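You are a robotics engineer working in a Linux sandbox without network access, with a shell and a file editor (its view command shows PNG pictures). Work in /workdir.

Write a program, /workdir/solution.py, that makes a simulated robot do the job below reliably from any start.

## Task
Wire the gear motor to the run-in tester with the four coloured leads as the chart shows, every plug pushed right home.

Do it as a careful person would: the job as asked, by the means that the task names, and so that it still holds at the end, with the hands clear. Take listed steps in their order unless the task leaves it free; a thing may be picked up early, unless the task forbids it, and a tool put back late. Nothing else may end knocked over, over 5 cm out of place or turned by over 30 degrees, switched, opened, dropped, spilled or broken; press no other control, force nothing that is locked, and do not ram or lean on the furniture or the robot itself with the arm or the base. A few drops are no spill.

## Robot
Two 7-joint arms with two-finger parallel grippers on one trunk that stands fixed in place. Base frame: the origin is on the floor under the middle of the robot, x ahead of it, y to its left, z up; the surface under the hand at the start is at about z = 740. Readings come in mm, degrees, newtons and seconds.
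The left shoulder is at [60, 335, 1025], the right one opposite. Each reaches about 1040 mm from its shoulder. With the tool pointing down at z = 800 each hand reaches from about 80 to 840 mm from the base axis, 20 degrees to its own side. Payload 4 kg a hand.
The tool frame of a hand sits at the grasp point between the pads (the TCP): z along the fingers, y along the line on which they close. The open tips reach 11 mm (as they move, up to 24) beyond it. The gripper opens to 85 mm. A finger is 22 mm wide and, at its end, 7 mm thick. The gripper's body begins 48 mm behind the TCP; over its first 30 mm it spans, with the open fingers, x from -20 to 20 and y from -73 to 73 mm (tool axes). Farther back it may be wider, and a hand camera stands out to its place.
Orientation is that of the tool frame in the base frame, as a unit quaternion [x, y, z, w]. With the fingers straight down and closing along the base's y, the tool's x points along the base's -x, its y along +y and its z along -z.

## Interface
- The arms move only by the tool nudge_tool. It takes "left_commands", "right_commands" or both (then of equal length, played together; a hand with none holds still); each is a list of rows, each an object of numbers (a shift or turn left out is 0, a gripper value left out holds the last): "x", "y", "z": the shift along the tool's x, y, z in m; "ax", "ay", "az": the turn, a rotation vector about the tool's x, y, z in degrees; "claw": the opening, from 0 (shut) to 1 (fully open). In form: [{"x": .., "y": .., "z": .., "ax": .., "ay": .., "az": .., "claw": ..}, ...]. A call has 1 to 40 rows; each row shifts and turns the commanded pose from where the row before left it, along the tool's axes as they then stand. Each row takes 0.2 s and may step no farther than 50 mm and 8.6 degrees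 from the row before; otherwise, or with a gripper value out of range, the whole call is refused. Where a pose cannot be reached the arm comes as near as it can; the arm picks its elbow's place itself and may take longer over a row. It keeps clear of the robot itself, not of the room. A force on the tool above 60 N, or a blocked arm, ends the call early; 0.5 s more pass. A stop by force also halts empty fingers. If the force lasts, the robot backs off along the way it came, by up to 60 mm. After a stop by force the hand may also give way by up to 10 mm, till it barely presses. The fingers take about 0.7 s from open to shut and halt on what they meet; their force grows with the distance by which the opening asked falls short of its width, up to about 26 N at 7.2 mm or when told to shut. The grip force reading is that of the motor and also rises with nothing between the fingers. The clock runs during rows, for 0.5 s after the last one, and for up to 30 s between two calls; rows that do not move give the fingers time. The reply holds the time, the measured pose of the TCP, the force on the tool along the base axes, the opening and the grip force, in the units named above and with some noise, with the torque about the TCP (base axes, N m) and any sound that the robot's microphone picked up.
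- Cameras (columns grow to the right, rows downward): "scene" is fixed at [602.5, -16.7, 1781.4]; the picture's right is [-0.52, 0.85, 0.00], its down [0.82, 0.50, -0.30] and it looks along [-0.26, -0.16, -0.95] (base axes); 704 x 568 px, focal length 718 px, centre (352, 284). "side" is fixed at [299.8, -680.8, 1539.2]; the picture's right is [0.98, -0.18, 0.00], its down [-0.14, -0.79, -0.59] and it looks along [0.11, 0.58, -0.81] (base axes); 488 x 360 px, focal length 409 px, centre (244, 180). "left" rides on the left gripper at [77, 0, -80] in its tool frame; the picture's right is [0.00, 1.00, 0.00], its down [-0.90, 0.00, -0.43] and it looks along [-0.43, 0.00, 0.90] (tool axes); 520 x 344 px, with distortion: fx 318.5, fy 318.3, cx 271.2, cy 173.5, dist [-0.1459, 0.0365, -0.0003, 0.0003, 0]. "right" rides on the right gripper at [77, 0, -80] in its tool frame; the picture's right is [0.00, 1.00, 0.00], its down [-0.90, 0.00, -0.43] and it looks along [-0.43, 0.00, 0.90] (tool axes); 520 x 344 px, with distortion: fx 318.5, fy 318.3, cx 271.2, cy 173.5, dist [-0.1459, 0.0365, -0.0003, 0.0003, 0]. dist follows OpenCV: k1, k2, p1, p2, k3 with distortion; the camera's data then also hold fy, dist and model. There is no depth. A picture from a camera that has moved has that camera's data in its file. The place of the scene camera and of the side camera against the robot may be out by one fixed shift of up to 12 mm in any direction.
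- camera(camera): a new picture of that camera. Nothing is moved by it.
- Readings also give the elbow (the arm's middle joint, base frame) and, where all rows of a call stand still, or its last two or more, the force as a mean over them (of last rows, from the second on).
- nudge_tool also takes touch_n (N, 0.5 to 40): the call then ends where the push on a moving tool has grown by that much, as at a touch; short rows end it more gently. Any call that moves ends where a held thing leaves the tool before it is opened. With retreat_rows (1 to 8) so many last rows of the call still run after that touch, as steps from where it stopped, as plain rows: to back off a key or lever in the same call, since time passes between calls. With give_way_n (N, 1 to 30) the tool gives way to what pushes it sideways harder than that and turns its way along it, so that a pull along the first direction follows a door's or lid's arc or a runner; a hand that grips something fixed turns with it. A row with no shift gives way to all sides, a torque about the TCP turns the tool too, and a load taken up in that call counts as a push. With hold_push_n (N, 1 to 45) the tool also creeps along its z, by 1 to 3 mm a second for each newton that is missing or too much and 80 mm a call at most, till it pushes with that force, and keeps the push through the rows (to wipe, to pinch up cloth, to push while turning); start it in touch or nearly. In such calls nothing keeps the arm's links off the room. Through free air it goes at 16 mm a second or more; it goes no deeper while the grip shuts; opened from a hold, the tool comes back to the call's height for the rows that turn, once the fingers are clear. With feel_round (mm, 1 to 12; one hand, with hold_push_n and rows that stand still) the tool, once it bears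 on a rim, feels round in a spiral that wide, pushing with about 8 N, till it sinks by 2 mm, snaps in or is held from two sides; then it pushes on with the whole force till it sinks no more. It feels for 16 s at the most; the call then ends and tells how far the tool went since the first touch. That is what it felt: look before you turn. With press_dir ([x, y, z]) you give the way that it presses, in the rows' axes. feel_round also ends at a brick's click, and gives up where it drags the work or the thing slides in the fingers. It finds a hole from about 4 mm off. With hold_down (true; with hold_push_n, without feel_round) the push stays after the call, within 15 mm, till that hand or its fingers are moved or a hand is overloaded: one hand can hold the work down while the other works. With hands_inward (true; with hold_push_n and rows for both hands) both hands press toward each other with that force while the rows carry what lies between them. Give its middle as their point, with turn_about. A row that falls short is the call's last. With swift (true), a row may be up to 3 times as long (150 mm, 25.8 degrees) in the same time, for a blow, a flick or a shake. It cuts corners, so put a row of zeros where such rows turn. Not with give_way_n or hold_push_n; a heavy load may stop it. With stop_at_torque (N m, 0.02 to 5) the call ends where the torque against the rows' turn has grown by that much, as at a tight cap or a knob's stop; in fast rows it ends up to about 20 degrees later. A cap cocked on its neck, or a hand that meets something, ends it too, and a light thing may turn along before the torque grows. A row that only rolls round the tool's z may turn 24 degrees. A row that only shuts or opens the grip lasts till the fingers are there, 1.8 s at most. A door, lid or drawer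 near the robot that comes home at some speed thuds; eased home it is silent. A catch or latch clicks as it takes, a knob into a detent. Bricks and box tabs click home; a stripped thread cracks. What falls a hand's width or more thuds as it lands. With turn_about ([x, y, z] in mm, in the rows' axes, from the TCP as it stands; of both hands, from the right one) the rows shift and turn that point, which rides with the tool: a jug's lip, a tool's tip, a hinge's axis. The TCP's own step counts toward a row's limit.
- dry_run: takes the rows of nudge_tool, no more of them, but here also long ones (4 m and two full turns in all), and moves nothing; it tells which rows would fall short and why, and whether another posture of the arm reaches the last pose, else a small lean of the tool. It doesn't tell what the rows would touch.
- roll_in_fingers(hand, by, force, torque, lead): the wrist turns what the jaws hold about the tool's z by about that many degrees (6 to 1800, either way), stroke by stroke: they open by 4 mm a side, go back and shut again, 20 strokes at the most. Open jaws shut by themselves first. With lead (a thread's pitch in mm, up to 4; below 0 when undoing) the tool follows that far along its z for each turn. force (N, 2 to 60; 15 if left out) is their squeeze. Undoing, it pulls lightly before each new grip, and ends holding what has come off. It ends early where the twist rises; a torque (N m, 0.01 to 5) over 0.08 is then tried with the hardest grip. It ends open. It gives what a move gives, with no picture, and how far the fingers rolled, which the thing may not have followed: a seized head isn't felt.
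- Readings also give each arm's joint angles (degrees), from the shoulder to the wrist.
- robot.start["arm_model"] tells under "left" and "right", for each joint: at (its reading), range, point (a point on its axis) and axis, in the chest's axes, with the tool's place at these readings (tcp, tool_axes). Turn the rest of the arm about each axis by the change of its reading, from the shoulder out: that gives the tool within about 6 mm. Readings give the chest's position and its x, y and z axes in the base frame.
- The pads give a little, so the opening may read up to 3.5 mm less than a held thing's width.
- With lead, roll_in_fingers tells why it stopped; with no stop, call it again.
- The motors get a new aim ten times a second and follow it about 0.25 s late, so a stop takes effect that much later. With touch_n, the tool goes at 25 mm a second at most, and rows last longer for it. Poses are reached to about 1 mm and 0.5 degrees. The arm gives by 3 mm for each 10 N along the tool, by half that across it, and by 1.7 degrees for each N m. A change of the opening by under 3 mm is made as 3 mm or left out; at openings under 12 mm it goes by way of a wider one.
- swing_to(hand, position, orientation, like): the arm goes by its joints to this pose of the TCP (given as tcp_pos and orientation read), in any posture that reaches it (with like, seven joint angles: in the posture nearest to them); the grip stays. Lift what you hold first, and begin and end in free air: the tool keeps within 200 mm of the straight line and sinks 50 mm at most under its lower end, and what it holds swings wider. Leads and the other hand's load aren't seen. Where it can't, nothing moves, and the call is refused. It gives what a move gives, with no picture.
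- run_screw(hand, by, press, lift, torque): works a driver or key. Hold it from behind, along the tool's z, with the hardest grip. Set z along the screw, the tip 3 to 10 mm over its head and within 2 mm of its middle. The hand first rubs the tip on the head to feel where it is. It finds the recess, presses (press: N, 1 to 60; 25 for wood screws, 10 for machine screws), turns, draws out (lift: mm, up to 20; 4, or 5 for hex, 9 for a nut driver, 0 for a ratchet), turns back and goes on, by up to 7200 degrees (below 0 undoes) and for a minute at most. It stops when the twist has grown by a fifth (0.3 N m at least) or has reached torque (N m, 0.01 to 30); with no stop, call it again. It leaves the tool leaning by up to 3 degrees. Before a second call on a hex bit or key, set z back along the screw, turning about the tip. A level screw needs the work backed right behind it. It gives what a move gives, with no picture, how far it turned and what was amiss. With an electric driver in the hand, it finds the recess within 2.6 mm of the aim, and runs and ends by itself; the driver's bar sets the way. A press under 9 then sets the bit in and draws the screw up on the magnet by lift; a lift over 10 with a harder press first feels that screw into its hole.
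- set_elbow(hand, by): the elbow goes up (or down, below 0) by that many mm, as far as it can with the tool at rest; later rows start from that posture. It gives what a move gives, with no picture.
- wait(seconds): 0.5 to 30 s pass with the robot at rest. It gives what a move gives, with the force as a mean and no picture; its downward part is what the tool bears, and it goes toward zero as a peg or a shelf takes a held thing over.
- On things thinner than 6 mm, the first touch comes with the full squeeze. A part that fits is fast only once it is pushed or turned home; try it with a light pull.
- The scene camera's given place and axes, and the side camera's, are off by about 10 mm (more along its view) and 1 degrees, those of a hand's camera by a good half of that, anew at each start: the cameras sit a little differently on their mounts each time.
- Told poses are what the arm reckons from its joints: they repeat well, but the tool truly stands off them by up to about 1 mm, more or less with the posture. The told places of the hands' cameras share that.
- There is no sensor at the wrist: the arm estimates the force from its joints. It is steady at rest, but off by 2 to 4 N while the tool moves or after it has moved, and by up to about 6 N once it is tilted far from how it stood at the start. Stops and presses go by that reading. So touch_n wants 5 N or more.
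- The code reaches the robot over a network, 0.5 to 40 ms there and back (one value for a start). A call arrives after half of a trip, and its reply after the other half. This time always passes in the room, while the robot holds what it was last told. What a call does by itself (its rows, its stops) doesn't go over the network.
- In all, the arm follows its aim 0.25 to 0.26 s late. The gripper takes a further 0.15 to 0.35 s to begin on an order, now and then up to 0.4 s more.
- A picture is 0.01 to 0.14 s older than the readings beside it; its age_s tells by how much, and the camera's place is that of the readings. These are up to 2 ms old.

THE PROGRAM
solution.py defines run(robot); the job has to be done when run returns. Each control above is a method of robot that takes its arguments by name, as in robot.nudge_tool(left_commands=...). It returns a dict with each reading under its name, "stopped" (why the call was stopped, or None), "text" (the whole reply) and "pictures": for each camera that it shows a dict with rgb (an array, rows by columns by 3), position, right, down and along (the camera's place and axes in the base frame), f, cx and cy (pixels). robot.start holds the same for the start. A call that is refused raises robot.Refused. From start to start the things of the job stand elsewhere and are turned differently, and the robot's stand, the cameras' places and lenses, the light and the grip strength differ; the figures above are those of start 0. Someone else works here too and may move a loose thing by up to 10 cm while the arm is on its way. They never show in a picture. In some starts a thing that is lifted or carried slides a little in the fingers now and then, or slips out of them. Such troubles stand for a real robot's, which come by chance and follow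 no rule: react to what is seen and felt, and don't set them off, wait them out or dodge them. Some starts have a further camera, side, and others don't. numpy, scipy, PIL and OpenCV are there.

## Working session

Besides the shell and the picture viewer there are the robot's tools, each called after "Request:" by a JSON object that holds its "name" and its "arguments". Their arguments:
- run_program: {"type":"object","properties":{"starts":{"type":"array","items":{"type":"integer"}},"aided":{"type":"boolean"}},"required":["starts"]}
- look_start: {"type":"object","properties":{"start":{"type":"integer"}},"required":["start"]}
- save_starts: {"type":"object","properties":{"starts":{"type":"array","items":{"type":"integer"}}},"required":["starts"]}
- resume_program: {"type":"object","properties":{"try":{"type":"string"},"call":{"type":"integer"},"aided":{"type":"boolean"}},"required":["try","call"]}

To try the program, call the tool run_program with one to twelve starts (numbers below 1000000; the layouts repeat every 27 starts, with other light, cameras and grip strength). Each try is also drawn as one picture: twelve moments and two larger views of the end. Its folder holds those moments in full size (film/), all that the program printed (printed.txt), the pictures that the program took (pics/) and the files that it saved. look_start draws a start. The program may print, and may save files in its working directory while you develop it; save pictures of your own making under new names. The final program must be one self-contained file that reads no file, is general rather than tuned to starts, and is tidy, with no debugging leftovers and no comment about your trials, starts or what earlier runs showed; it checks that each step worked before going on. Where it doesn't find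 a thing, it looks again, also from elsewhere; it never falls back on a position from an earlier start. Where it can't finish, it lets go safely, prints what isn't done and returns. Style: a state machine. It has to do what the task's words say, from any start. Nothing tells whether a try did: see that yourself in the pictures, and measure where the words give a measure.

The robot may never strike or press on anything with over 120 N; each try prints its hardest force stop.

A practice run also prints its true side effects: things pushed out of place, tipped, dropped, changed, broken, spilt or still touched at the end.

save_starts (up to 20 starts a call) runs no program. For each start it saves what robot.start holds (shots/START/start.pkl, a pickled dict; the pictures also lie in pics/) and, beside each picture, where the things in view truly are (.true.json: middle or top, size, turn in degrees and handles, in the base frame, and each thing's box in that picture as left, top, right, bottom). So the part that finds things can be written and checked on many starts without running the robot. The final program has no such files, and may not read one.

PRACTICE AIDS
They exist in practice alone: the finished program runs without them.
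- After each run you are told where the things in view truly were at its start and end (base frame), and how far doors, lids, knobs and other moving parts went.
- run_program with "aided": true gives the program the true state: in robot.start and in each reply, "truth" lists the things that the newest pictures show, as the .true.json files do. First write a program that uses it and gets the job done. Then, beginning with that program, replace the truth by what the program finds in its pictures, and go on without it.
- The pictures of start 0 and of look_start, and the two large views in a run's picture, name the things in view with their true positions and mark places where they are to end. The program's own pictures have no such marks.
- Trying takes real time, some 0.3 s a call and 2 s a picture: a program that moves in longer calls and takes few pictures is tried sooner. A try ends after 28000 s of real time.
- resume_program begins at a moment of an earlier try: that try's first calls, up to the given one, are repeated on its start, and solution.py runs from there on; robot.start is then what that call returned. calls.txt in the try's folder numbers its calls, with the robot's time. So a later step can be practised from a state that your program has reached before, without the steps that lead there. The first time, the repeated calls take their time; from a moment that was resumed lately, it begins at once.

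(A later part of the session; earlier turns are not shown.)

View /workdir/tmp/a.png

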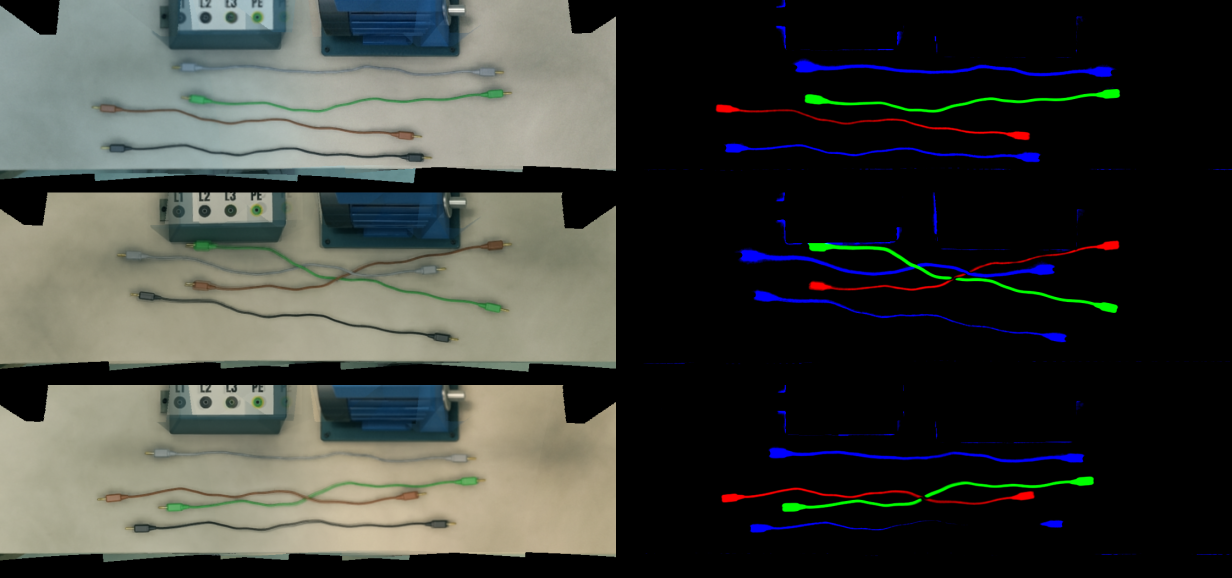

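```bash
cd /workdir && wc -l src/*.py && cat src/10_head.py src/80_job.py
```

```text
  136 src/10_head.py
   60 src/20_view.py
   74 src/30_sockets.py
   44 src/35_bench.py
   49 src/40_colour.py
   76 src/42_chart.py
  158 src/45_leads.py
  111 src/50_grip.py
   28 src/55_seating.py
  151 src/60_rig.py
  126 src/70_plan.py
  467 src/80_job.py
 1480 total
"""Wire the gear motor to the run-in tester with the four leads, as the chart shows."""
import collections
import itertools
from dataclasses import dataclass

import cv2
import numpy as np
from scipy import ndimage
from scipy.optimize import least_squares, minimize
from scipy.sparse import coo_matrix
from scipy.sparse.csgraph import dijkstra
from scipy.spatial import cKDTree
from scipy.spatial.transform import Rotation

# Lengths are in mm, angles in degrees, forces in N.
UP = np.array([0.0, 0.0, 1.0])
TABLE_Z = 740.0

SOCKET_PITCH = 38.0
SOCKET_RADIUS = 8.5
PANEL_HEIGHT = {'tester': 69.5, 'motor': 128.0}
# The boxes that each unit and the plugs in it fill: ahead of, left of and above the bench under its sockets.
UNIT_BOXES = {'tester': [(-24, 97, -100, 100, 0, 70), (60, 97, -100, 100, 0, 112), (20, 52, -122, 122, 0, 6),
                         (-7, 7, -64, 64, 70, 150)],
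              'motor': [(-49, 80, -127, 126, 0, 7), (-37, 68, -60, 118, 0, 108), (-37, 68, -124, -55, 0, 107),
                        (-19, 49, -84, 84, 0, 128), (5, 27, -164, -120, 40, 70), (-7, 7, -64, 64, 128, 208)]}

COLOURS = ('brown', 'black', 'grey', 'green')
# The tints of an upright plug's shaded side, less those of white.
UPRIGHT_TINTS = {'brown': (-1.7, 0.1, -0.27), 'black': (-2.0, -0.37, 0.2), 'grey': (-1.25, -0.25, 0.16), 'green': (-1.6, -0.95, -0.08)}
# Places along a plug, from its middle toward the pin's tip.
PLUG_HALF, BODY_FRONT, BODY_REAR = 28.0, 12.0, -14.0
PIN_TIP = 26.0
PIN_LENGTH, PIN_ENTERED, PIN_SURELY_ENTERED = 16.0, 4.5, 7.0
OVERPUSH, HARDEST_PUSH = 9.5, 33.0
# A pushing arm spreads outward by this share of what it gives.
SPREAD = 0.35
BODY_EDGE = (11.5, 6.0)
PLUG_RADIUS, CABLE_RADIUS, PIN_RADIUS = 7.0, 2.25, 2.0

CAMERA_IN_TOOL = np.array([77.0, 0.0, -80.0])
CAMERA_AXES_IN_TOOL = np.array([[0, 1, 0], [-0.9026, 0, -0.4305], [-0.4305, 0, 0.9026]]).T
FULL_OPENING = 85.0
FINGER_TIP = 24.0
# A plug is taken with the hand laid back, so that the camera sees the pin while it goes into its socket.
PICK_TILT = 55.0
FINGER_HALF_WIDTH = 11.0
GRIP_ALONG = -5.5
# The fingers go down nearly to the bench, or stay above a cable that lies beside the plug.
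LOW_GRIP, HIGH_GRIP = 2.0, 5.5
GRIP_CENTRE = (-6.0, 2.5)
SHOULDER = np.array([60.0, 335.0, 1025.0])
WRIST_BEHIND_TOOL = 309.0
REACH = (255.0, 715.0)
NEAREST_SPOT = 290.0
TURNED_POSTURE = (-25, 20, -45, 80, -130, -30, -50)
REST_POSTURE = (-84, 28, -88, 95, -151, -84, -7)
# Turn to the hand's own side, tilt and distance of each look at a row of sockets.
CALIBRATION_VIEWS = ((0, 0, 240), (0, -30, 180), (45, -25, 170), (90, 0, 205), (70, 25, 200), (0, 15, 180), (-30, -10, 170))
# Place to the left of the middle and distance of each look at the chart.
CHART_VIEWS = ((20, 420), (-70, 400), (130, 400), (-20, 330), (70, 330))
# Where the cameras stand to look over the leads: ahead of, left of and above the middle of the bench.
SURVEY_VIEWS = ((-145, 0, 340), (-190, 60, 380), (-100, -60, 380))
CLOSE_LOOK, WIDE_LOOK = 190, 280
PICK_OPENING, RELEASE_OPENING = 27.0, 24.0
# The shutting jaws square up a plug that lies askew by this much.
PICK_YAWS = (0, 8, -8, 16, -16, 24, -24, 32, -32)
# The way of a hand that hangs a lead over a spot and lays it out again: ahead, aside, up, turn outward, tilt, step.
# The free plug leaves the bench slowly, so that it doesn't swing.
HANGING_PATH = ((60, 200, 300, 150, 15, 25), (45, 20, 500, 205, 65, 25), (45, -35, 575, 215, 70, 4), (45, 20, 510, 205, 65, 12),
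                (45, 160, 430, 170, 45, 25), (15, 350, 290, 110, 10, 25))
# The same for a hand that pulls a lead out from under others, counted from the middle of the bench.
PULLING_PATH = ((-110, 420, 45, 90, 35, 15), (-110, 570, 45, 90, 35, 15), (-90, 570, 400, 120, 10, 15))
# The number of pushes after which a lead is begun anew, and of troubles after which the job is given up.
MOST_PUSHES, PATIENCE = 3, 30


def unit(vector):
    vector = np.asarray(vector, float)
    return vector / np.linalg.norm(vector, axis=-1, keepdims=True)


def heading(azimuth):
    return np.array([np.cos(np.radians(azimuth)), np.sin(np.radians(azimuth)), 0.0])


def azimuth_of(direction, near=0.0):
    return near + (np.degrees(np.arctan2(direction[1], direction[0])) - near + 180) % 360 - 180


def angle_between(axes, other_axes):
    return np.degrees(Rotation.from_matrix(axes.T @ other_axes).magnitude())


def level_grid(low, high, z, step):
    x, y = np.meshgrid(np.arange(low[0], high[0], step), np.arange(low[1], high[1], step), indexing='ij')
    return np.stack([x, y, np.full_like(x, z)], -1)


@dataclass
class Pose:
    """A tool pose with the jaws level: the camera's side faces the azimuth, the fingers swing to it by the tilt."""
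    point: np.ndarray
    azimuth: float
    tilt: float

    @property
    def axes(self):
        out, tilt = heading(self.azimuth), np.radians(self.tilt)
        x = out * np.cos(tilt) + UP * np.sin(tilt)
        z = out * np.sin(tilt) - UP * np.cos(tilt)
        return np.array([x, np.cross(z, x), z]).T

    @staticmethod
    def placing(tool_point, place, azimuth, tilt):
        """The pose that brings a point of the tool to a place."""
        turned = Pose(np.zeros(3), azimuth, tilt)
        return turned.shifted(place - turned.axes @ tool_point)

    @staticmethod
    def looking(place, distance, azimuth, tilt):
        """The pose that shows a place in the part of the picture that the fingers leave free."""
        return Pose.placing(CAMERA_IN_TOOL + unit([-0.3, 0, 0.9]) * distance, np.asarray(place, float), azimuth, tilt)

    def shifted(self, shift):
        return Pose(self.point + shift, self.azimuth, self.tilt)

    def toward(self, other, share):
        return Pose(self.point + (other.point - self.point) * share,
                    self.azimuth + (other.azimuth - self.azimuth) * share,
                    self.tilt + (other.tilt - self.tilt) * share)

    def to_base(self, tool_points):
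        return self.point + np.asarray(tool_points, float) @ self.axes.T


# ---------------------------------------------------------------- the job

Option = collections.namedtuple('Option', 'cost state colour hand near far buried')


class Job:
    """A state machine: each state is a method that returns the next one."""

    def __init__(self, robot):
        self.rig = Rig(robot)
        self.hands = self.left, self.right = self.rig.hands
        self.bench = self.top = self.wiring = None
        self.leads, self.carried, self.snapped, self.wired = {}, set(), set(), set()
        self.colour = self.first = self.near = self.far = self.buried = None
        self.failures, self.pushes = collections.Counter(), collections.Counter()
        self.patience = PATIENCE
        self.trouble = self.troubled_state = None

    # ---- getting to know the bench

    def turn_wrists(self):
        """Take the posture in which the wrists can turn through all the poses of the job."""
        poses = {hand: Pose(np.array([710.0, hand.side * 330 + 50, 1250]), 192, -60) for hand in self.hands}
        self.rig.go(poses)
        for hand in self.hands:
            self.rig.swing(hand, poses[hand], TURNED_POSTURE)
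        return self.find_units

    def find_units(self):
        rows = {}
        for x, y in (500, -75), (420, -155), (580, 5), (420, 5), (580, -155):
            self.rig.go({hand: Pose.looking([x, y + hand.side * 170, TABLE_Z + 100], 330, 180, -5) for hand in self.hands}, pause=1)
            for hand in self.hands:
                for row in find_socket_rows(self.rig.look(hand)):
                    rows.setdefault(self.left if row[0, 2] < TABLE_Z + 98 else self.right, row)
            if len(rows) == 2:
                break
        else:
            raise Trouble('the tester or the motor does not show')
        aside = {hand: Pose(np.array([380, rows[hand][:, 1].mean() + hand.side * 220, TABLE_Z + 310]), 180, 0) for hand in self.hands}
        self.rig.go(aside)
        for hand, kind in zip(self.hands, ('tester', 'motor')):
            hand.unit = self.measure_unit(hand, kind, rows[hand])
            self.rig.go({hand: aside[hand]})
        self.bench = Bench(self.left.unit, self.right.unit)
        return self.read_chart

    def measure_unit(self, hand, kind, rough_row):
        """Look at a row of sockets from all round, which gives its place and the camera's mounting error."""
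        middle, sightings = rough_row.mean(0), []
        for outward, tilt, distance in CALIBRATION_VIEWS:
            pose = Pose.looking(middle, distance + 12 * (self.failures[self.find_units] % 4), hand.facing(outward), tilt)
            if not (hand.reaches(pose) and self.rig.move({hand: pose}, pause=1)):
                continue
            view = self.rig.look(hand)
            for row in find_socket_rows(view):
                sockets = [measure_socket(view, place) for place in row]
                if np.linalg.norm(row.mean(0) - middle) < 50 and all(socket is not None for socket in sockets):
                    sightings.append((view, view.project(np.array(sockets))))
        if len(sightings) < 4:
            raise Trouble(f'the sockets of the {kind} show in too few pictures')
        row, hand.mount, misfit = calibrate(sightings, rough_row)
        if misfit > 1.0:
            raise Trouble(f'the pictures of the {kind} do not agree')
        return Unit(kind, row, socket_labels(sightings[0][0], row))

    def read_chart(self):
        """Match the names on the chart, which stands behind the units, with those at the sockets."""
        sheet = self.bench.place(240, 0, 150)
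        for left, distance in CHART_VIEWS:
            hand = self.left if left > 0 else self.right
            self.rig.go({hand: Pose.looking(sheet + [0, left, 0], distance, 180, -42)}, pause=1)
            self.wiring = read_wiring(self.rig.look(hand), sheet, [each.labels for each in self.bench.units])
            self.rest([hand])
            if self.wiring:
                return self.survey
        raise Trouble('the chart is not legible')

    def survey(self):
        """Find the leads that are still to be wired; a plug that shows from nowhere may be standing in its socket."""
        self.rest(self.hands)
        if len(self.wired) == len(COLOURS):
            return self.inspect_all
        most = -1
        for view in np.roll(SURVEY_VIEWS, -self.failures[self.choose], axis=0):
            top = self.look_over(*view)
            leads = {lead.colour: lead for lead in map(top.lead, COLOURS) if lead}
            self.wired.difference_update(leads)
            count = sum(len(lead.plugs) for lead in leads.values())
            if count > most:
                most, self.top, self.leads = count, top, leads
            if most == 2 * (len(COLOURS) - len(self.wired)):
                return self.choose
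        lying = [lead.colour for lead in self.leads.values() if len(lead.plugs) == 2]
        self.colour = min(self.carried.difference(self.wired, lying), default=None)
        return self.take_again if self.colour else self.choose

    def choose(self):
        """Settle on the lead, the plug and the hand to go on with."""
        options = [option for lead in self.leads.values() for option in self.options(lead)]
        if not options:
            raise Trouble('no plug shows that a hand could take')
        choice = min(options, key=lambda option: option.cost + 200 * self.failures[option.colour, option.hand])
        _, state, self.colour, self.first, self.near, self.far, self.buried = choice
        self.rest([self.partner(self.first)])
        return state

    def options(self, lead):
        """The ways to begin on a lead; the cheapest takes both plugs of one that has no other lying on it."""
        others = self.others(lead.colour)
        clutter, under = Clutter.of(others), self.top.buried(lead, others)
        buried = under.any()
        for hand, (near, order) in itertools.product(self.hands, zip(lead.plugs, (1, -1))):
            far = next((plug for plug in lead.plugs if plug is not near), None)
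            if not (far and not buried and hand.side * (near.middle - far.middle)[1] > 380
                    and self.bench.grasp(self.partner(hand), far, clutter)):
                far = None
            cost = buried * (450 - under[::order].argmax() / 3) - clutter.room(near) / 10
            if self.bench.grasp(hand, near, clutter):
                yield Option(cost + (0 if far else 100), self.take_first, lead.colour, hand, near, far, buried)
            elif self.bench.upright_grasp(hand, near, clutter):
                yield Option(cost + 350 - hand.side * near.middle[1] / 10, self.shift_plug, lead.colour, hand, near, None, buried)

    # ---- taking up a lead

    def shift_plug(self):
        """Move a plug that lies awkwardly to where it can be taken properly."""
        hand, clutter = self.first, Clutter.of(self.others(self.colour))
        taker = self.left if heading(self.near.azimuth)[1] > 0 else self.right
        pose = self.bench.upright_grasp(hand, self.near, clutter)
        goal = self.bench.better_place(hand, pose, self.near, taker, clutter)
        if not goal:
            raise Trouble(f'there is no better place for the {self.colour} plug')
        self.rig.go({hand: self.bench.above(pose)})
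        self.rig.go({hand: Pose(np.r_[pose.point[:2], hand.pose.point[2]], pose.azimuth, pose.tilt)}, opening=PICK_OPENING)
        self.shut_on_plug(hand, pose)
        self.rig.go({hand: pose.shifted(UP * 30)}, step=15)
        self.rig.go({hand: hand.pose.shifted([goal.point[0] - pose.point[0], 0, 0])}, step=20)
        self.set_down(hand, goal)
        self.failures[self.colour, hand] += 1
        self.patience -= 1
        return self.survey if self.patience > 0 else self.finish

    def take_first(self):
        self.take_plug(self.first, self.near, leeway=25)
        return self.take_second if self.far else self.pull_free if self.buried or self.failures[self.colour] > 1 else self.draw_out

    def pull_free(self):
        """Pull the lead out lengthwise and low; lifted, it would take along whatever lies across it."""
        self.follow(self.first, self.bench.middle, PULLING_PATH)
        return self.draw_out

    def draw_out(self):
        """Lift the lead by one plug until it hangs free, then lay the other plug where it can be taken."""
        hand, second = self.first, self.partner(self.first)
        self.far = self.bench.free_spot(second, hand.side * np.array([-60, -30, 0]), Clutter.of(self.others(self.colour)))
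        self.rig.go({hand: self.bench.above(hand.pose)}, step=25)
        self.follow(hand, self.far.middle - [0, hand.side * 30, PLUG_RADIUS], HANGING_PATH)
        return self.take_second

    def take_second(self):
< truncated lines 312-318 >
        self.pushes[self.colour] = 0
        self.snapped -= {(self.colour, hand) for hand in self.hands}
        self.carried.add(self.colour)
        self.approach(self.sockets(self.colour))
        self.rig.go({hand: hand.over(socket, 25) for hand, socket in self.sockets(self.colour).items()}, step=25, pause=1)
        return self.find_holes

    def find_holes(self):
        for hand, socket in self.sockets(self.colour).items():
            self.find_hole(hand, socket)
        return self.push_home

    def push_home(self):
        self.pushes[self.colour] += 1
        if self.pushes[self.colour] > MOST_PUSHES:
            raise Trouble(f'the {self.colour} lead does not go home')
        for hand, socket in self.sockets(self.colour).items():
            if self.push_in(hand, socket):
                self.snapped.add((self.colour, hand))
        self.release(self.hands)
        return self.inspect

    def inspect(self):
        views = {hand: self.rig.look(hand) for hand in self.hands}
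        if not self.is_finished(self.colour, views):
            return self.take_again
        self.wired.add(self.colour)
        return self.survey

    def inspect_all(self):
        """Come back with free hands and see that every plug is still home."""
        middles = {hand: hand.unit.middle for hand in self.hands}
        self.approach(middles, RELEASE_OPENING)
        self.rig.go({hand: withdrawn(seated_pose(middle + UP * 10, hand.pose.azimuth)) for hand, middle in middles.items()}, pause=1)
        views = {hand: self.rig.look(hand) for hand in self.hands}
        self.colour = next((colour for colour in COLOURS if not self.is_finished(colour, views)), None)
        return self.take_again if self.colour else self.finish

    def take_again(self):
        """Take hold of the standing plugs of a lead that isn't home, which sets them straight in the fingers."""
        self.wired.discard(self.colour)
        self.carried.discard(self.colour)
        self.approach(self.sockets(self.colour), RELEASE_OPENING)
        for hand, socket in self.sockets(self.colour).items():
            pose = seated_pose(socket + UP * 3, hand.pose.azimuth)
            self.rig.go({hand: withdrawn(pose)})
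            self.rig.go({hand: pose}, step=5, pause=1, touch_n=12)
            self.rig.set_jaws([hand], 0)
            hand.grip = NOMINAL_GRIP
        if not all(map(self.rig.holds_plug, self.hands)):
            raise Trouble(f'a {self.colour} plug is out of its socket')
        return self.push_home

    # ---- troubles and the end

    def recover(self, state, trouble):
        """The state to go on with after a trouble."""
        print('Trouble:', trouble)
        self.trouble, self.troubled_state = trouble, state
        self.failures.update([state, self.colour, (self.colour, self.first)])
        self.patience -= 1
        if state == self.finish and self.failures[state] > 2:
            return self.let_go
        if state == self.finish or self.patience <= 0:
            return self.finish
        return self.regroup if self.wiring else state

    def regroup(self):
        """Free the hands that have no proper hold and go on with what is left."""
        if self.troubled_state == self.regroup and all(map(self.rig.holds_plug, self.hands)):
            self.release([min(self.hands, key=lambda hand: hand.pose.point[2])])
        holders = self.holders()
        blamed, attempt = self.trouble.hand, self.failures[self.colour] % 3
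        if len(holders) == 1 and blamed not in holders and self.troubled_state == self.take_second and attempt == 1:
            return self.take_second
        self.lift(holders)
        if len(holders) == 2:
            loose = blamed or self.hands[attempt % 2]
            self.first, self.far = self.partner(loose), self.put_down(loose)
            return self.take_second
        if holders and blamed not in holders and attempt:
            self.first = holders[0]
            return self.draw_out
        if holders:
            self.put_down(holders[0])
        return self.survey

    def finish(self):
        """Lay down whatever is still held and take the hands clear."""
        if self.bench:
            holders = self.holders()
            self.lift(holders)
            for hand in holders:
                self.put_down(hand)
            self.rest(self.hands)
        return self.report

    def let_go(self):
        self.rig.set_jaws(self.hands, FULL_OPENING)
        return self.report

    def report(self):
        undone = [colour for colour in COLOURS if colour not in self.wired]
        if undone:
            print(f"Not done: these leads were not seen to be home at both ends: {', '.join(undone)}.")
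        else:
            print('All four leads are wired as the chart shows.')

    # ---- steps that the states are made of

    def partner(self, hand):
        return self.left if hand is self.right else self.right

    def others(self, colour):
        return [lead for lead in self.leads.values() if lead.colour != colour]

    def sockets(self, colour):
        return {hand: hand.unit.sockets[number] for hand, number in zip(self.hands, self.wiring[colour])}

    def rest(self, hands, opening=FULL_OPENING):
        """Put hands aside, with the elbows where the joints have most room."""
        poses = {hand: Pose(np.array([380.0, hand.side * 480, TABLE_Z + 320]), 180, 0) for hand in hands}
        self.rig.move({hand: self.bench.above(hand.pose) for hand in hands})
        self.rig.move(poses, opening=opening)
        for hand in hands:
            if np.abs(self.rig.reading(hand, 'joint angles') - REST_POSTURE).max() > 12:
                self.rig.swing(hand, poses[hand], REST_POSTURE)
            if hand.opening != opening:
                self.rig.set_jaws([hand], opening)

    def look_over(self, ahead, aside, up):
        """The whole strip of bench in front of the units, from two pictures of each hand."""
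        shots = []
        for spots in (330, -110), (110, -330):
            self.rig.go({hand: Pose.placing(CAMERA_IN_TOOL, self.bench.place(ahead, left + aside, up), 180, 13)
                         for hand, left in zip(self.hands, spots)}, pause=1)
            shots += [(self.rig.look(hand), hand.opening) for hand in self.hands]
        return TopView(shots, self.bench.units, self.bench.place(-290, -560, 0), self.bench.place(60, 560, 0), self.bench.z + 5)

    def look_at(self, hand, plug, distance):
        """The bench round a plug, as the hand sees it on its way to take that plug."""
        planned = self.bench.grasp(hand, plug, Clutter.of([]))
        pose = self.bench.close_look(hand, plug, planned.azimuth if planned else hand.facing(90), distance)
        self.rig.go({hand: pose.shifted(UP * max(self.bench.z + 220 - pose.point[2], 0))}, opening=PICK_OPENING)
        self.rig.go({hand: pose}, pause=1)
        return TopView([(self.rig.look(hand), hand.opening)], self.bench.units,
                       plug.middle - 0.75 * distance, plug.middle + 0.75 * distance, self.bench.z + PLUG_RADIUS)

    def sight_plug(self, hand, expected):
        """A plug as it lies now, seen from close by, and the clutter round it."""
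        aims = [(expected, CLOSE_LOOK)] + [(Plug(expected.at(along), expected.azimuth), WIDE_LOOK) for along in (-70, 50)]
        for _ in range(5):
            aim, distance = aims.pop(0)
            top = self.look_at(hand, aim, distance)
            plug = min(top.plugs(self.colour), key=lambda plug: np.linalg.norm(plug.middle - expected.middle), default=None)
            if plug and distance == CLOSE_LOOK and np.linalg.norm(plug.middle - aim.middle) < 30:
                return plug, Clutter(*top.clutter(plug))
            if plug:
                aims = [(plug, CLOSE_LOOK)]
            if not aims:
                break
        raise Trouble(f'the {self.colour} plug is not where it lay')

    def take_plug(self, hand, expected, leeway=np.inf):
        plug, clutter = self.sight_plug(hand, expected)
        if np.linalg.norm(plug.middle - expected.middle) > leeway:
            raise Trouble(f'the {self.colour} lead has been moved')
        pose = self.bench.grasp(hand, plug, clutter)
        if not pose:
            raise Trouble(f'the {self.colour} plug does not lie free')
        self.shut_on_plug(hand, pose)
        tip = plug.middle + heading(pose.azimuth) * PIN_TIP
        hand.grip = Grip((tip - hand.pose.point) @ hand.axes * [1, 0, 1], hand.pose.tilt)
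        self.rig.go({hand: pose.shifted(UP * 50)}, step=20, pause=1)
        self.check_grip(hand)

    def shut_on_plug(self, hand, pose):
        self.rig.go({hand: pose.shifted(UP * 22)}, opening=PICK_OPENING, pause=1)
        self.rig.go({hand: pose}, step=4, pause=1, touch_n=9)
        self.rig.set_jaws([hand], 0)
        if not self.rig.holds_plug(hand):
            raise Trouble(f'the fingers missed the {self.colour} plug')

    def check_grip(self, hand):
        """See how the plug sits in the fingers."""
        view = self.rig.look(hand)
        grip = measure_grip(view, hand.grip)
        if not (grip and grip.is_firm() and self.rig.holds_plug(hand)):
            raise Trouble(f'the {hand.name} hand has no proper hold of the {self.colour} plug', hand)
        hand.grip = grip
        return view

    def follow(self, hand, origin, path):
        for ahead, aside, up, outward, tilt, step in path:
            self.rig.go({hand: Pose(origin + [ahead, hand.side * aside, up], hand.facing(outward), tilt)}, step=step, pause=2)

    def hold_aside(self, hand, far, span):
        """Hold one plug out of the other arm's way, with the cable slack."""
        place = np.array([self.bench.middle[0] - 110, far.middle[1] + hand.side * span, self.bench.z + 110])
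        self.rig.go({hand: Pose(place, hand.facing(70), -10)}, step=30)

    def approach(self, places, opening=None):
        """Bring both hands high in front of places on their units."""
        self.rig.go({hand: Pose(np.r_[(places[hand] + heading(azimuth) * 105)[:2], self.bench.z + 230], azimuth, -10)
                     for hand, azimuth in plugging_azimuths(places).items()}, step=25, opening=opening)

    def find_hole(self, hand, place):
        """Lower the pin into its socket; if it lands beside the hole, feel for that."""
        for _ in range(3):
            view = self.check_grip(hand)
            if not may_be(self.colour, view, hand.grip):
                raise Trouble(f'the plug in the {hand.name} hand is not the {self.colour} one', hand)
            socket = measure_socket(view, place)
            socket = place if socket is None else socket
            self.rig.go({hand: hand.over(socket, 5)}, step=10, pause=2)
            self.rig.move({hand: hand.over(socket, -10)}, step=1.0, touch_n=11)
            landing = hand.depth_in(socket)
            found = landing > PIN_SURELY_ENTERED or self.rig.feel_round(hand)
            if found and hand.depth_in(socket) > PIN_ENTERED and self.rig.holds_plug(hand):
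                return
            hand.grip = hand.grip.landed(landing)
            self.rig.go({hand: hand.pose.shifted(UP * 8)}, step=4)
            self.rig.go({hand: hand.over(socket, 25)}, step=10, pause=1)
        raise Trouble(f'the {self.colour} pin does not find its socket', hand)

    def push_in(self, hand, socket):
        """The arm is springy, so aiming beyond the seat gives a firm push; it grows until the plug snaps home. True if it did."""
        push = -UP - SPREAD * unit(hand.stretch(hand.pose) * [1, 1, 0])
        aim = hand.pose.point
        for way in push * OVERPUSH - UP * np.clip(PIN_LENGTH - hand.depth_in(socket), 0, 12), push * 2, push * 2:
            aim = aim + way
            self.rig.move({hand: hand.pose.shifted(way)}, step=2, pause=2)
            depth, snapped, stopped = hand.depth_in(socket), self.rig.heard('snap'), self.rig.reply['stopped']
            if snapped or stopped or self.rig.reading(hand, 'contact_force')[2] > HARDEST_PUSH:
                break
        if not stopped:
            self.rig.move({hand: hand.pose.shifted(hand.pose.point - aim)}, step=3)
        if depth < PIN_SURELY_ENTERED and not snapped:
            raise Trouble(f'the {self.colour} pin is not in its socket', hand)
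        return snapped

    def is_finished(self, colour, views):
        """Whether both plugs of a lead were heard and are seen to be home; after the last push either sign will do."""
        judge = all if self.pushes[colour] < MOST_PUSHES else any
        return all(judge([(colour, hand) in self.snapped, is_home(views[hand], socket)])
                   for hand, socket in self.sockets(colour).items())

    def set_down(self, hand, pose):
        self.rig.go({hand: pose.shifted(UP * 25)}, step=25)
        self.rig.move({hand: pose}, step=4, touch_n=7)
        self.release([hand])

    def release(self, hands):
        """Open the fingers and draw them off whatever they were at."""
        self.rig.set_jaws(hands, RELEASE_OPENING)
        self.rig.move({hand: withdrawn(hand.pose) if hand.pose.point[2] > self.bench.z + 70 else hand.pose.shifted(UP * 25)
                       for hand in hands}, step=15, pause=1)

    def holders(self):
        """The hands that hold a plug, once the others are put aside."""
        self.rig.wait(1.0)
        holders = [hand for hand in self.hands if self.rig.holds_plug(hand)]
        for hand in self.hands:
            if hand not in holders and hand.opening < FULL_OPENING:
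                self.release([hand])
                self.rest([hand])
        return holders

    def lift(self, holders):
        """Draw held plugs up, out of their sockets if they are in any, and bring them in front of the units."""
        for hand in holders:
            self.rig.move({hand: hand.pose.shifted(UP * 35)}, step=6)
        if holders:
            self.rig.move({hand: self.bench.above(hand.pose) for hand in holders}, step=25)

    def put_down(self, hand):
        """Lay a held plug on a free spot on the hand's own side; the plug as it then lies."""
        lefts = hand.side * np.clip(hand.side * self.bench.middle[1] + np.array([220, 260, 300]), 20, 400)
        spot = self.bench.free_spot(hand, lefts, Clutter.of(self.others(self.colour)))
        pose = self.bench.pose_at(spot, spot.azimuth, PICK_TILT, HIGH_GRIP)
        if self.rig.holds_plug(self.partner(hand)):
            self.hold_aside(self.partner(hand), spot, 400)
        elif not self.rig.move({hand: self.bench.above(pose)}, step=25):
            self.rest([hand], 0)
        self.rig.go({hand: self.bench.above(pose)}, step=25)
        self.set_down(hand, pose)
        return spot


def run(robot):
    job = Job(robot)
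    state = job.turn_wrists
    while state:
        try:
            state = state()
        except Trouble as trouble:
            state = job.recover(state, trouble)
        except robot.Refused as refusal:
            state = job.recover(state, Trouble(f'the robot refused a call ({refusal})'))
```

```bash
cd /workdir && sed -n 172,186p src/80_job.py; cat src/20_view.py src/30_sockets.py src/35_bench.py src/40_colour.py src/42_chart.py
```

```text
        self.approach(self.sockets(self.colour))
        self.rig.go({hand: hand.over(socket, 25) for hand, socket in self.sockets(self.colour).items()}, step=25, pause=1)
        return self.find_holes

    def find_holes(self):
        for hand, socket in self.sockets(self.colour).items():
            self.find_hole(hand, socket)
        return self.push_home

    def push_home(self):
        self.pushes[self.colour] += 1
        if self.pushes[self.colour] > MOST_PUSHES:
            raise Trouble(f'the {self.colour} lead does not go home')
        for hand, socket in self.sockets(self.colour).items():
            if self.push_in(hand, socket):
# ---------------------------------------------------------------- pictures

class View:
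    """A hand camera's picture together with the model of that camera."""

    def __init__(self, picture, tool_point, mount):
        self.rgb = picture['rgb'].astype(np.float32)
        self.focal = np.array([picture['f'], picture.get('fy', picture['f'])], float)
        self.centre = np.array([picture['cx'], picture['cy']], float) - 0.5
        self.dist = np.array(picture.get('dist', np.zeros(5)), float)
        axes = np.array([picture['right'], picture['down'], picture['along']], float).T
        self.told_position = np.array(picture['position'], float)
        self.told_axes = Rotation.from_matrix(axes).as_matrix()
        self.tool_point, self.tool_axes = tool_point, self.told_axes @ CAMERA_AXES_IN_TOOL.T
        self.remount(mount)

    def remount(self, mount):
        """Correct the told camera pose by a shift and a turn in its own axes."""
        self.position = self.told_position + self.told_axes @ mount[:3]
        self.axes = self.told_axes @ Rotation.from_rotvec(mount[3:], degrees=True).as_matrix()

    def from_tool(self, points):
        return self.tool_point + np.asarray(points, float) @ self.tool_axes.T

    def to_tool(self, points):
        return (np.asarray(points, float) - self.tool_point) @ self.tool_axes

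    def project(self, points):
        q = (np.asarray(points, float) - self.position) @ self.axes
        depth = np.maximum(q[..., 2], 1e-3)
        x, y = q[..., 0] / depth, q[..., 1] / depth
        k1, k2, p1, p2, k3 = self.dist
        r2 = np.minimum(x * x + y * y, 2.0)
        gain = 1 + r2 * (k1 + r2 * (k2 + r2 * k3))
        u = x * gain + 2 * p1 * x * y + p2 * (r2 + 2 * x * x)
        v = y * gain + p1 * (r2 + 2 * y * y) + 2 * p2 * x * y
        return np.stack([u, v], -1) * self.focal + self.centre

    def rays(self, pixels):
        pixels = np.asarray(pixels, float)
        bent = ((pixels - self.centre) / self.focal).reshape(-1, 1, 2)
        flat = cv2.undistortPointsIter(bent, np.eye(3), self.dist, None, None, (3, 30, 1e-9)).reshape(pixels.shape)
        return unit(np.concatenate([flat, np.ones_like(flat[..., :1])], -1) @ self.axes.T)

    def on_level(self, pixels, z):
        rays = self.rays(pixels)
        return self.position + rays * (z - self.position[2]) / np.minimum(rays[..., 2:], -1e-3)

    def sees(self, points, margin=1):
        pixels = self.project(points)
        size = np.array(self.rgb.shape[1::-1])
        return np.all((pixels >= margin) & (pixels <= size - 1 - margin), -1)

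    def sample(self, points, image=None):
        """The picture's values at a two-dimensional array of points."""
        pixels = np.clip(self.project(points), -1e4, 1e4).astype(np.float32)
        return cv2.remap(self.rgb if image is None else image, pixels, None, cv2.INTER_LINEAR,
                         borderMode=cv2.BORDER_REPLICATE)


# ---------------------------------------------------------------- sockets

def find_socket_rows(view):
    """The rows of four sockets in a picture, as rough places, the green earth socket last."""
    z = TABLE_Z + np.mean(list(PANEL_HEIGHT.values()))
    middle = view.on_level(view.centre, z)
    span = min(400.0, 1.3 * np.linalg.norm(view.position - middle))
    step = span / 450
    grid = level_grid(middle - span, middle + span, z, step)
    top = cv2.GaussianBlur(view.sample(grid), (0, 0), 0.8)
    blue = top[..., 2]
    size = int(34 / step) | 1
    paper = cv2.morphologyEx(blue, cv2.MORPH_CLOSE, np.ones((size, size), np.uint8))
    dark = ((blue < 0.68 * paper) & view.sees(grid)).astype(np.uint8)
    discs = []
    for outline in cv2.findContours(dark, cv2.RETR_CCOMP, cv2.CHAIN_APPROX_NONE)[0]:
        area = -cv2.contourArea(outline, True) * step ** 2
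        (col, row), radius = cv2.minEnclosingCircle(outline)
        if not 70 < area < 900 or area < 0.74 * np.pi * (radius * step) ** 2:
            continue
        colour = cv2.getRectSubPix(top, (int(1.4 * radius),) * 2, (col, row)).mean((0, 1))
        discs.append((grid[0, 0] + [row * step, col * step, 0], radius * step, colour[1] / (colour[2] + 5)))
    rows = []
    for (earth, radius, greenness), (first, _, _) in itertools.permutations(discs, 2):
        pitch = np.linalg.norm(first - earth) / 3
        if greenness < 1.4 or not 3.4 < pitch / radius < 5.4:
            continue
        row = np.linspace(first, earth, 4)
        if all(min(np.linalg.norm(disc[0] - place) for disc in discs) < 0.07 * pitch for place in row[1:3]):
            rows.append(view.position + (row - view.position) * SOCKET_PITCH / pitch)
    return rows


def measure_socket(view, place):
    """The middle of a socket's disc, on the level of the rough place; None where its rim doesn't show."""
    angles = np.linspace(0, 2 * np.pi, 60, endpoint=False)
    spokes = np.stack([np.cos(angles), np.sin(angles), 0 * angles], -1)
    radii = np.arange(4.6, 12.5, 0.1)
    place = np.array(place, float)
    for _ in range(4):
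        points = place + spokes[:, None] * radii[:, None]
        if not view.sees(points).all():
            return None
        profiles = ndimage.gaussian_filter1d(view.sample(points)[..., 2], 2, axis=1)
        disc, paper = np.median(profiles[:, :12]), np.percentile(profiles[:, -20:], 70, axis=1)
        bright = profiles > ((disc + paper) / 2)[:, None]
        good = (paper > 1.4 * disc + 5) & (paper > 0.7 * np.median(paper)) & ~bright[:, 0]
        if good.sum() < 30:
            return None
        rim, model = radii[bright.argmax(1)][good], np.c_[spokes[good, :2], np.ones(good.sum())]
        fit = least_squares(lambda p: model @ p - rim, [0, 0, SOCKET_RADIUS], loss='cauchy', f_scale=0.15)
        place[:2] += fit.x[:2]
    round_enough = (np.abs(fit.fun) < 0.4).sum() >= 30 and abs(fit.x[2] - SOCKET_RADIUS) < 1.2
    return place if round_enough else None


def socket_row(middle, turn):
    return np.asarray(middle) + np.outer([-1.5, -0.5, 0.5, 1.5], heading(turn)) * SOCKET_PITCH


def calibrate(sightings, rough_row):
    """The socket row, the camera's mounting error and the misfit in pixels, from views of that row."""
    def misfit(p):
        errors = [p[4:7] * 0.03, p[7:] * 0.4]
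        for view, pixels in sightings:
            view.remount(p[4:])
            errors.append((view.project(socket_row(p[:3], p[3])) - pixels).ravel())
        return np.concatenate(errors)

    guess = np.r_[rough_row.mean(0), azimuth_of(rough_row[3] - rough_row[0]), np.zeros(6)]
    fit = least_squares(misfit, guess, loss='soft_l1', f_scale=0.5)
    return socket_row(fit.x[:3], fit.x[3]), fit.x[4:], np.sqrt(np.mean(fit.fun[6:] ** 2))


# ---------------------------------------------------------------- the two units

class Unit:
    """The tester or the motor: its row of sockets, their labels and the boxes that it fills."""

    def __init__(self, kind, sockets, labels):
        self.sockets, self.labels = sockets, labels
        self.middle = sockets.mean(0)
        left = unit(sockets[0] - sockets[-1])
        self.axes = np.array([np.cross(left, UP), left, UP]).T
        self.foot = self.middle - UP * PANEL_HEIGHT[kind]
        self.boxes = np.array(UNIT_BOXES[kind], float).reshape(-1, 3, 2)

    def distance(self, points):
        """How far each point is from the unit."""
        local = ((np.asarray(points) - self.foot) @ self.axes)[..., None, :]
        outside = np.maximum(np.maximum(self.boxes[..., 0] - local, local - self.boxes[..., 1]), 0)
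        return np.linalg.norm(outside, axis=-1).min(-1)

    def corners(self):
        return [self.foot + np.array(list(itertools.product(*box))) @ self.axes.T for box in self.boxes]


def finger_outlines(opening):
    """Corners of two solids, in the tool's frame, that enclose the fingers."""
    half, tip = opening / 2, FINGER_TIP - 13 * (opening / FULL_OPENING) ** 2
    sections = (tip, half - 1, half + 9), (tip - 38, half - 2, half + 14), (tip - 60, half - 25, min(half + 40, 75))
    corners = [(x, y, z) for x in (-12, 12) for z, inner, outer in sections for y in (inner, outer)]
    return [np.array(corners) * [1, side, 1] for side in (1, -1)]


def open_area(view, opening, units):
    """The pixels that show neither a finger nor a unit."""
    mask = np.ones(view.rgb.shape[:2], np.float32)
    for corners in [view.from_tool(outline) for outline in finger_outlines(opening)] + \
                   [corners for each in units for corners in each.corners()]:
        shares = np.linspace(0, 1, 9)[:, None, None, None]
        points = (corners[:, None] * shares + corners * (1 - shares)).reshape(-1, 3)
        points = points[(points - view.position) @ view.axes[:, 2] > 15]
        if len(points):
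            cv2.fillConvexPoly(mask, cv2.convexHull(np.clip(view.project(points), -3000, 3000).round().astype(np.int32)), 0)
    return mask


# ---------------------------------------------------------------- colours

def tints(log_rgb):
    """Lightness, red against green, and blue against yellow."""
    red, green, blue = np.moveaxis(log_rgb, -1, 0)
    return np.stack([(red + green + blue) / 3, red - green, blue - (red + green) / 2], -1)


def tints_against_bench(view, usable, on_bench):
    """Each pixel's tints less those of the bare bench around it, and where the bench is bare."""
    def follow(guess, limits):
        bare = (np.all(np.abs(cv2.blur(image - guess, (3, 3))) < limits, -1) * usable).astype(np.float32)[..., None]
        weight = cv2.GaussianBlur(bare, (0, 0), 12)[..., None]
        return (cv2.GaussianBlur(image * bare, (0, 0), 12) + 0.01 * guess) / (weight + 0.01), bare[..., 0]

    image = tints(np.log(cv2.GaussianBlur(view.rgb, (0, 0), 0.6) + 10))
    seen = view.sees(on_bench) & (view.sample(on_bench, usable) > 0.5)
    rough, _ = follow(np.median(view.sample(on_bench, image)[seen] if seen.any() else image[usable > 0], 0), [0.45, 0.07, 0.09])
    broad = cv2.resize(ndimage.median_filter(rough[4::8, 4::8], (13, 13, 1)), image.shape[1::-1])
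    bench, bare = follow(broad, [0.25, 0.05, 0.035])
    return image - bench, bare


def hull_of_large_parts(mask):
    parts, count = ndimage.label(cv2.erode(mask, np.ones((3, 3), np.uint8)))
    large = np.flatnonzero(np.bincount(parts.ravel())[1:] > 0.015 * mask.size) + 1
    hull = np.zeros_like(mask)
    if len(large):
        cv2.fillConvexPoly(hull, cv2.convexHull(np.argwhere(np.isin(parts, large))[:, ::-1].astype(np.int32)), 1)
    return hull


def ramp(values, low, high):
    return np.clip((values - low) / (high - low), 0, 1)


def colour_maps(image):
    """How much each pixel of tints against the bench looks like each lead, and like a gilt pin."""
    light, red, blue = np.moveaxis(image, -1, 0)
    green = ramp(-red - 1.5 * np.maximum(blue, 0), 0.12, 0.32)
    cool = ramp(blue, 0.025, 0.075)
    return {'green': green,
            'brown': ramp(red + 0.25 * blue, 0.04, 0.16),
            'black': ramp(-light, 0.35, 0.7) * ramp(blue, -0.03, 0.03) * (1 - green),
            'grey': cool * ramp(ndimage.minimum_filter(light, 3), -0.65, -0.4),
            'cool': cool,
            'pin': ramp(-blue - 1.5 * np.abs(red), 0.03, 0.16)}


# ---------------------------------------------------------------- the chart

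def lettering(view, points):
    """The dark letters on a patch of paper, centred and brought to one size, as a unit vector."""
    grey = view.sample(points).mean(-1)
    ink = np.clip(0.85 - grey / np.percentile(grey, 85), 1e-6, None)
    moments = cv2.moments(ink)
    steps = np.linspace(-2.4, 2.4, 24)
    rows, columns = (moments[first] / moments['m00'] + np.sqrt(moments[second] / moments['m00']) * steps
                     for first, second in (('m01', 'mu02'), ('m10', 'mu20')))
    letters = cv2.GaussianBlur(ndimage.map_coordinates(ink, np.meshgrid(rows, columns, indexing='ij'), order=1), (0, 0), 1)
    return unit((letters - letters.mean()).ravel())


def socket_labels(view, sockets):
    """The lettering behind each socket of a row."""
    left = unit(sockets[0] - sockets[-1])
    behind, aside = np.meshgrid(np.arange(32, 11, -0.5), np.arange(13, -13.1, -0.5), indexing='ij')
    return np.array([lettering(view, socket + behind[..., None] * np.cross(left, UP) + aside[..., None] * left)
                     for socket in sockets])


def on_sheet(middle, left, up):
    """Points of a sheet that faces the robot and leans back a little."""
    return middle + np.stack([0.3 * up, left, up], -1)


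def find_bars(view, middle):
    """The long, evenly coloured bars on a sheet near a place: their two ends and their tints, top first."""
    grid = on_sheet(middle, *np.meshgrid(np.arange(420, -420, -1.0), np.arange(140, -140, -1.0)))
    sheet = cv2.GaussianBlur(view.sample(grid), (0, 0), 0.8) + 10
    shade = sheet / cv2.blur(cv2.morphologyEx(sheet, cv2.MORPH_CLOSE, np.ones((25, 25), np.uint8)), (15, 15))
    ink = cv2.morphologyEx((1 - shade.min(-1)) * view.sees(grid, 3), cv2.MORPH_OPEN, np.ones((4, 17), np.uint8))
    parts = ndimage.label(ink > 0.14)[0]
    bars = []
    for part, (_, span) in enumerate(ndimage.find_objects(parts), 1):
        if not 120 < span.stop - span.start < 300:
            continue
        columns = np.arange(span.start, span.stop)
        weights = np.where(parts[:, span] == part, ink[:, span], 0) ** 4
        heights = np.arange(len(ink)) @ weights / weights.sum(0)
        line = least_squares(lambda p: np.polyval(p, columns) - heights, [0, np.median(heights)], loss='soft_l1').x
        rows = np.clip(np.polyval(line, columns).round().astype(int), 0, len(ink) - 1)
        along = tints(np.log(shade[rows, columns]))[8:-8]
        if along[:, 0].std() < 0.08:
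            bars.append((grid[rows[[0, -1]], columns[[0, -1]]], np.median(along, 0)))
    return sorted(bars, key=lambda bar: -bar[0][:, 2].mean())


def sockets_named(view, middle, ends, share, labels):
    """The socket that each box of one column of the chart names; None if the boxes don't match the labels."""
    to_sheet = cv2.findHomography(np.array(list(itertools.product(range(4), (0.0, 1.0))))[:, ::-1], ends.reshape(-1, 3)[:, 1:])[0]
    if to_sheet is None:
        return None
    boxes = []
    for row in range(4):
        box = np.stack(np.meshgrid(share + np.linspace(-0.13, 0.13, 60), row + np.linspace(-0.33, 0.33, 40)), -1)
        boxes.append(lettering(view, on_sheet(middle, *np.moveaxis(cv2.perspectiveTransform(box, to_sheet) - middle[1:], -1, 0))))
    likeness = np.array(boxes) @ labels.T
    second, best = sorted(itertools.permutations(range(4)), key=lambda order: likeness[range(4), order].sum())[-2:]
    margin = (likeness[range(4), best] - likeness[range(4), second]).sum()
    return best if likeness[range(4), best].min() > 0.88 and margin > 0.03 else None


def read_wiring(view, middle, labels):
    """For each colour the numbers of its sockets on the tester and on the motor; None if the chart isn't legible."""
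    for bars in itertools.combinations(find_bars(view, middle)[:8], 4):
        ends, hues = (np.array(column) for column in zip(*bars))
        green, *plain, brown = hues[:, 1].argsort()
        black, grey = sorted(plain, key=lambda row: hues[row, 0])
        columns = [sockets_named(view, middle, ends, share, known) for share, known in zip((-0.195, 1.195), labels)]
        if all(columns):
            return {colour: [column[row] for column in columns] for colour, row in zip(COLOURS, (brown, black, grey, green))}
    return None
```

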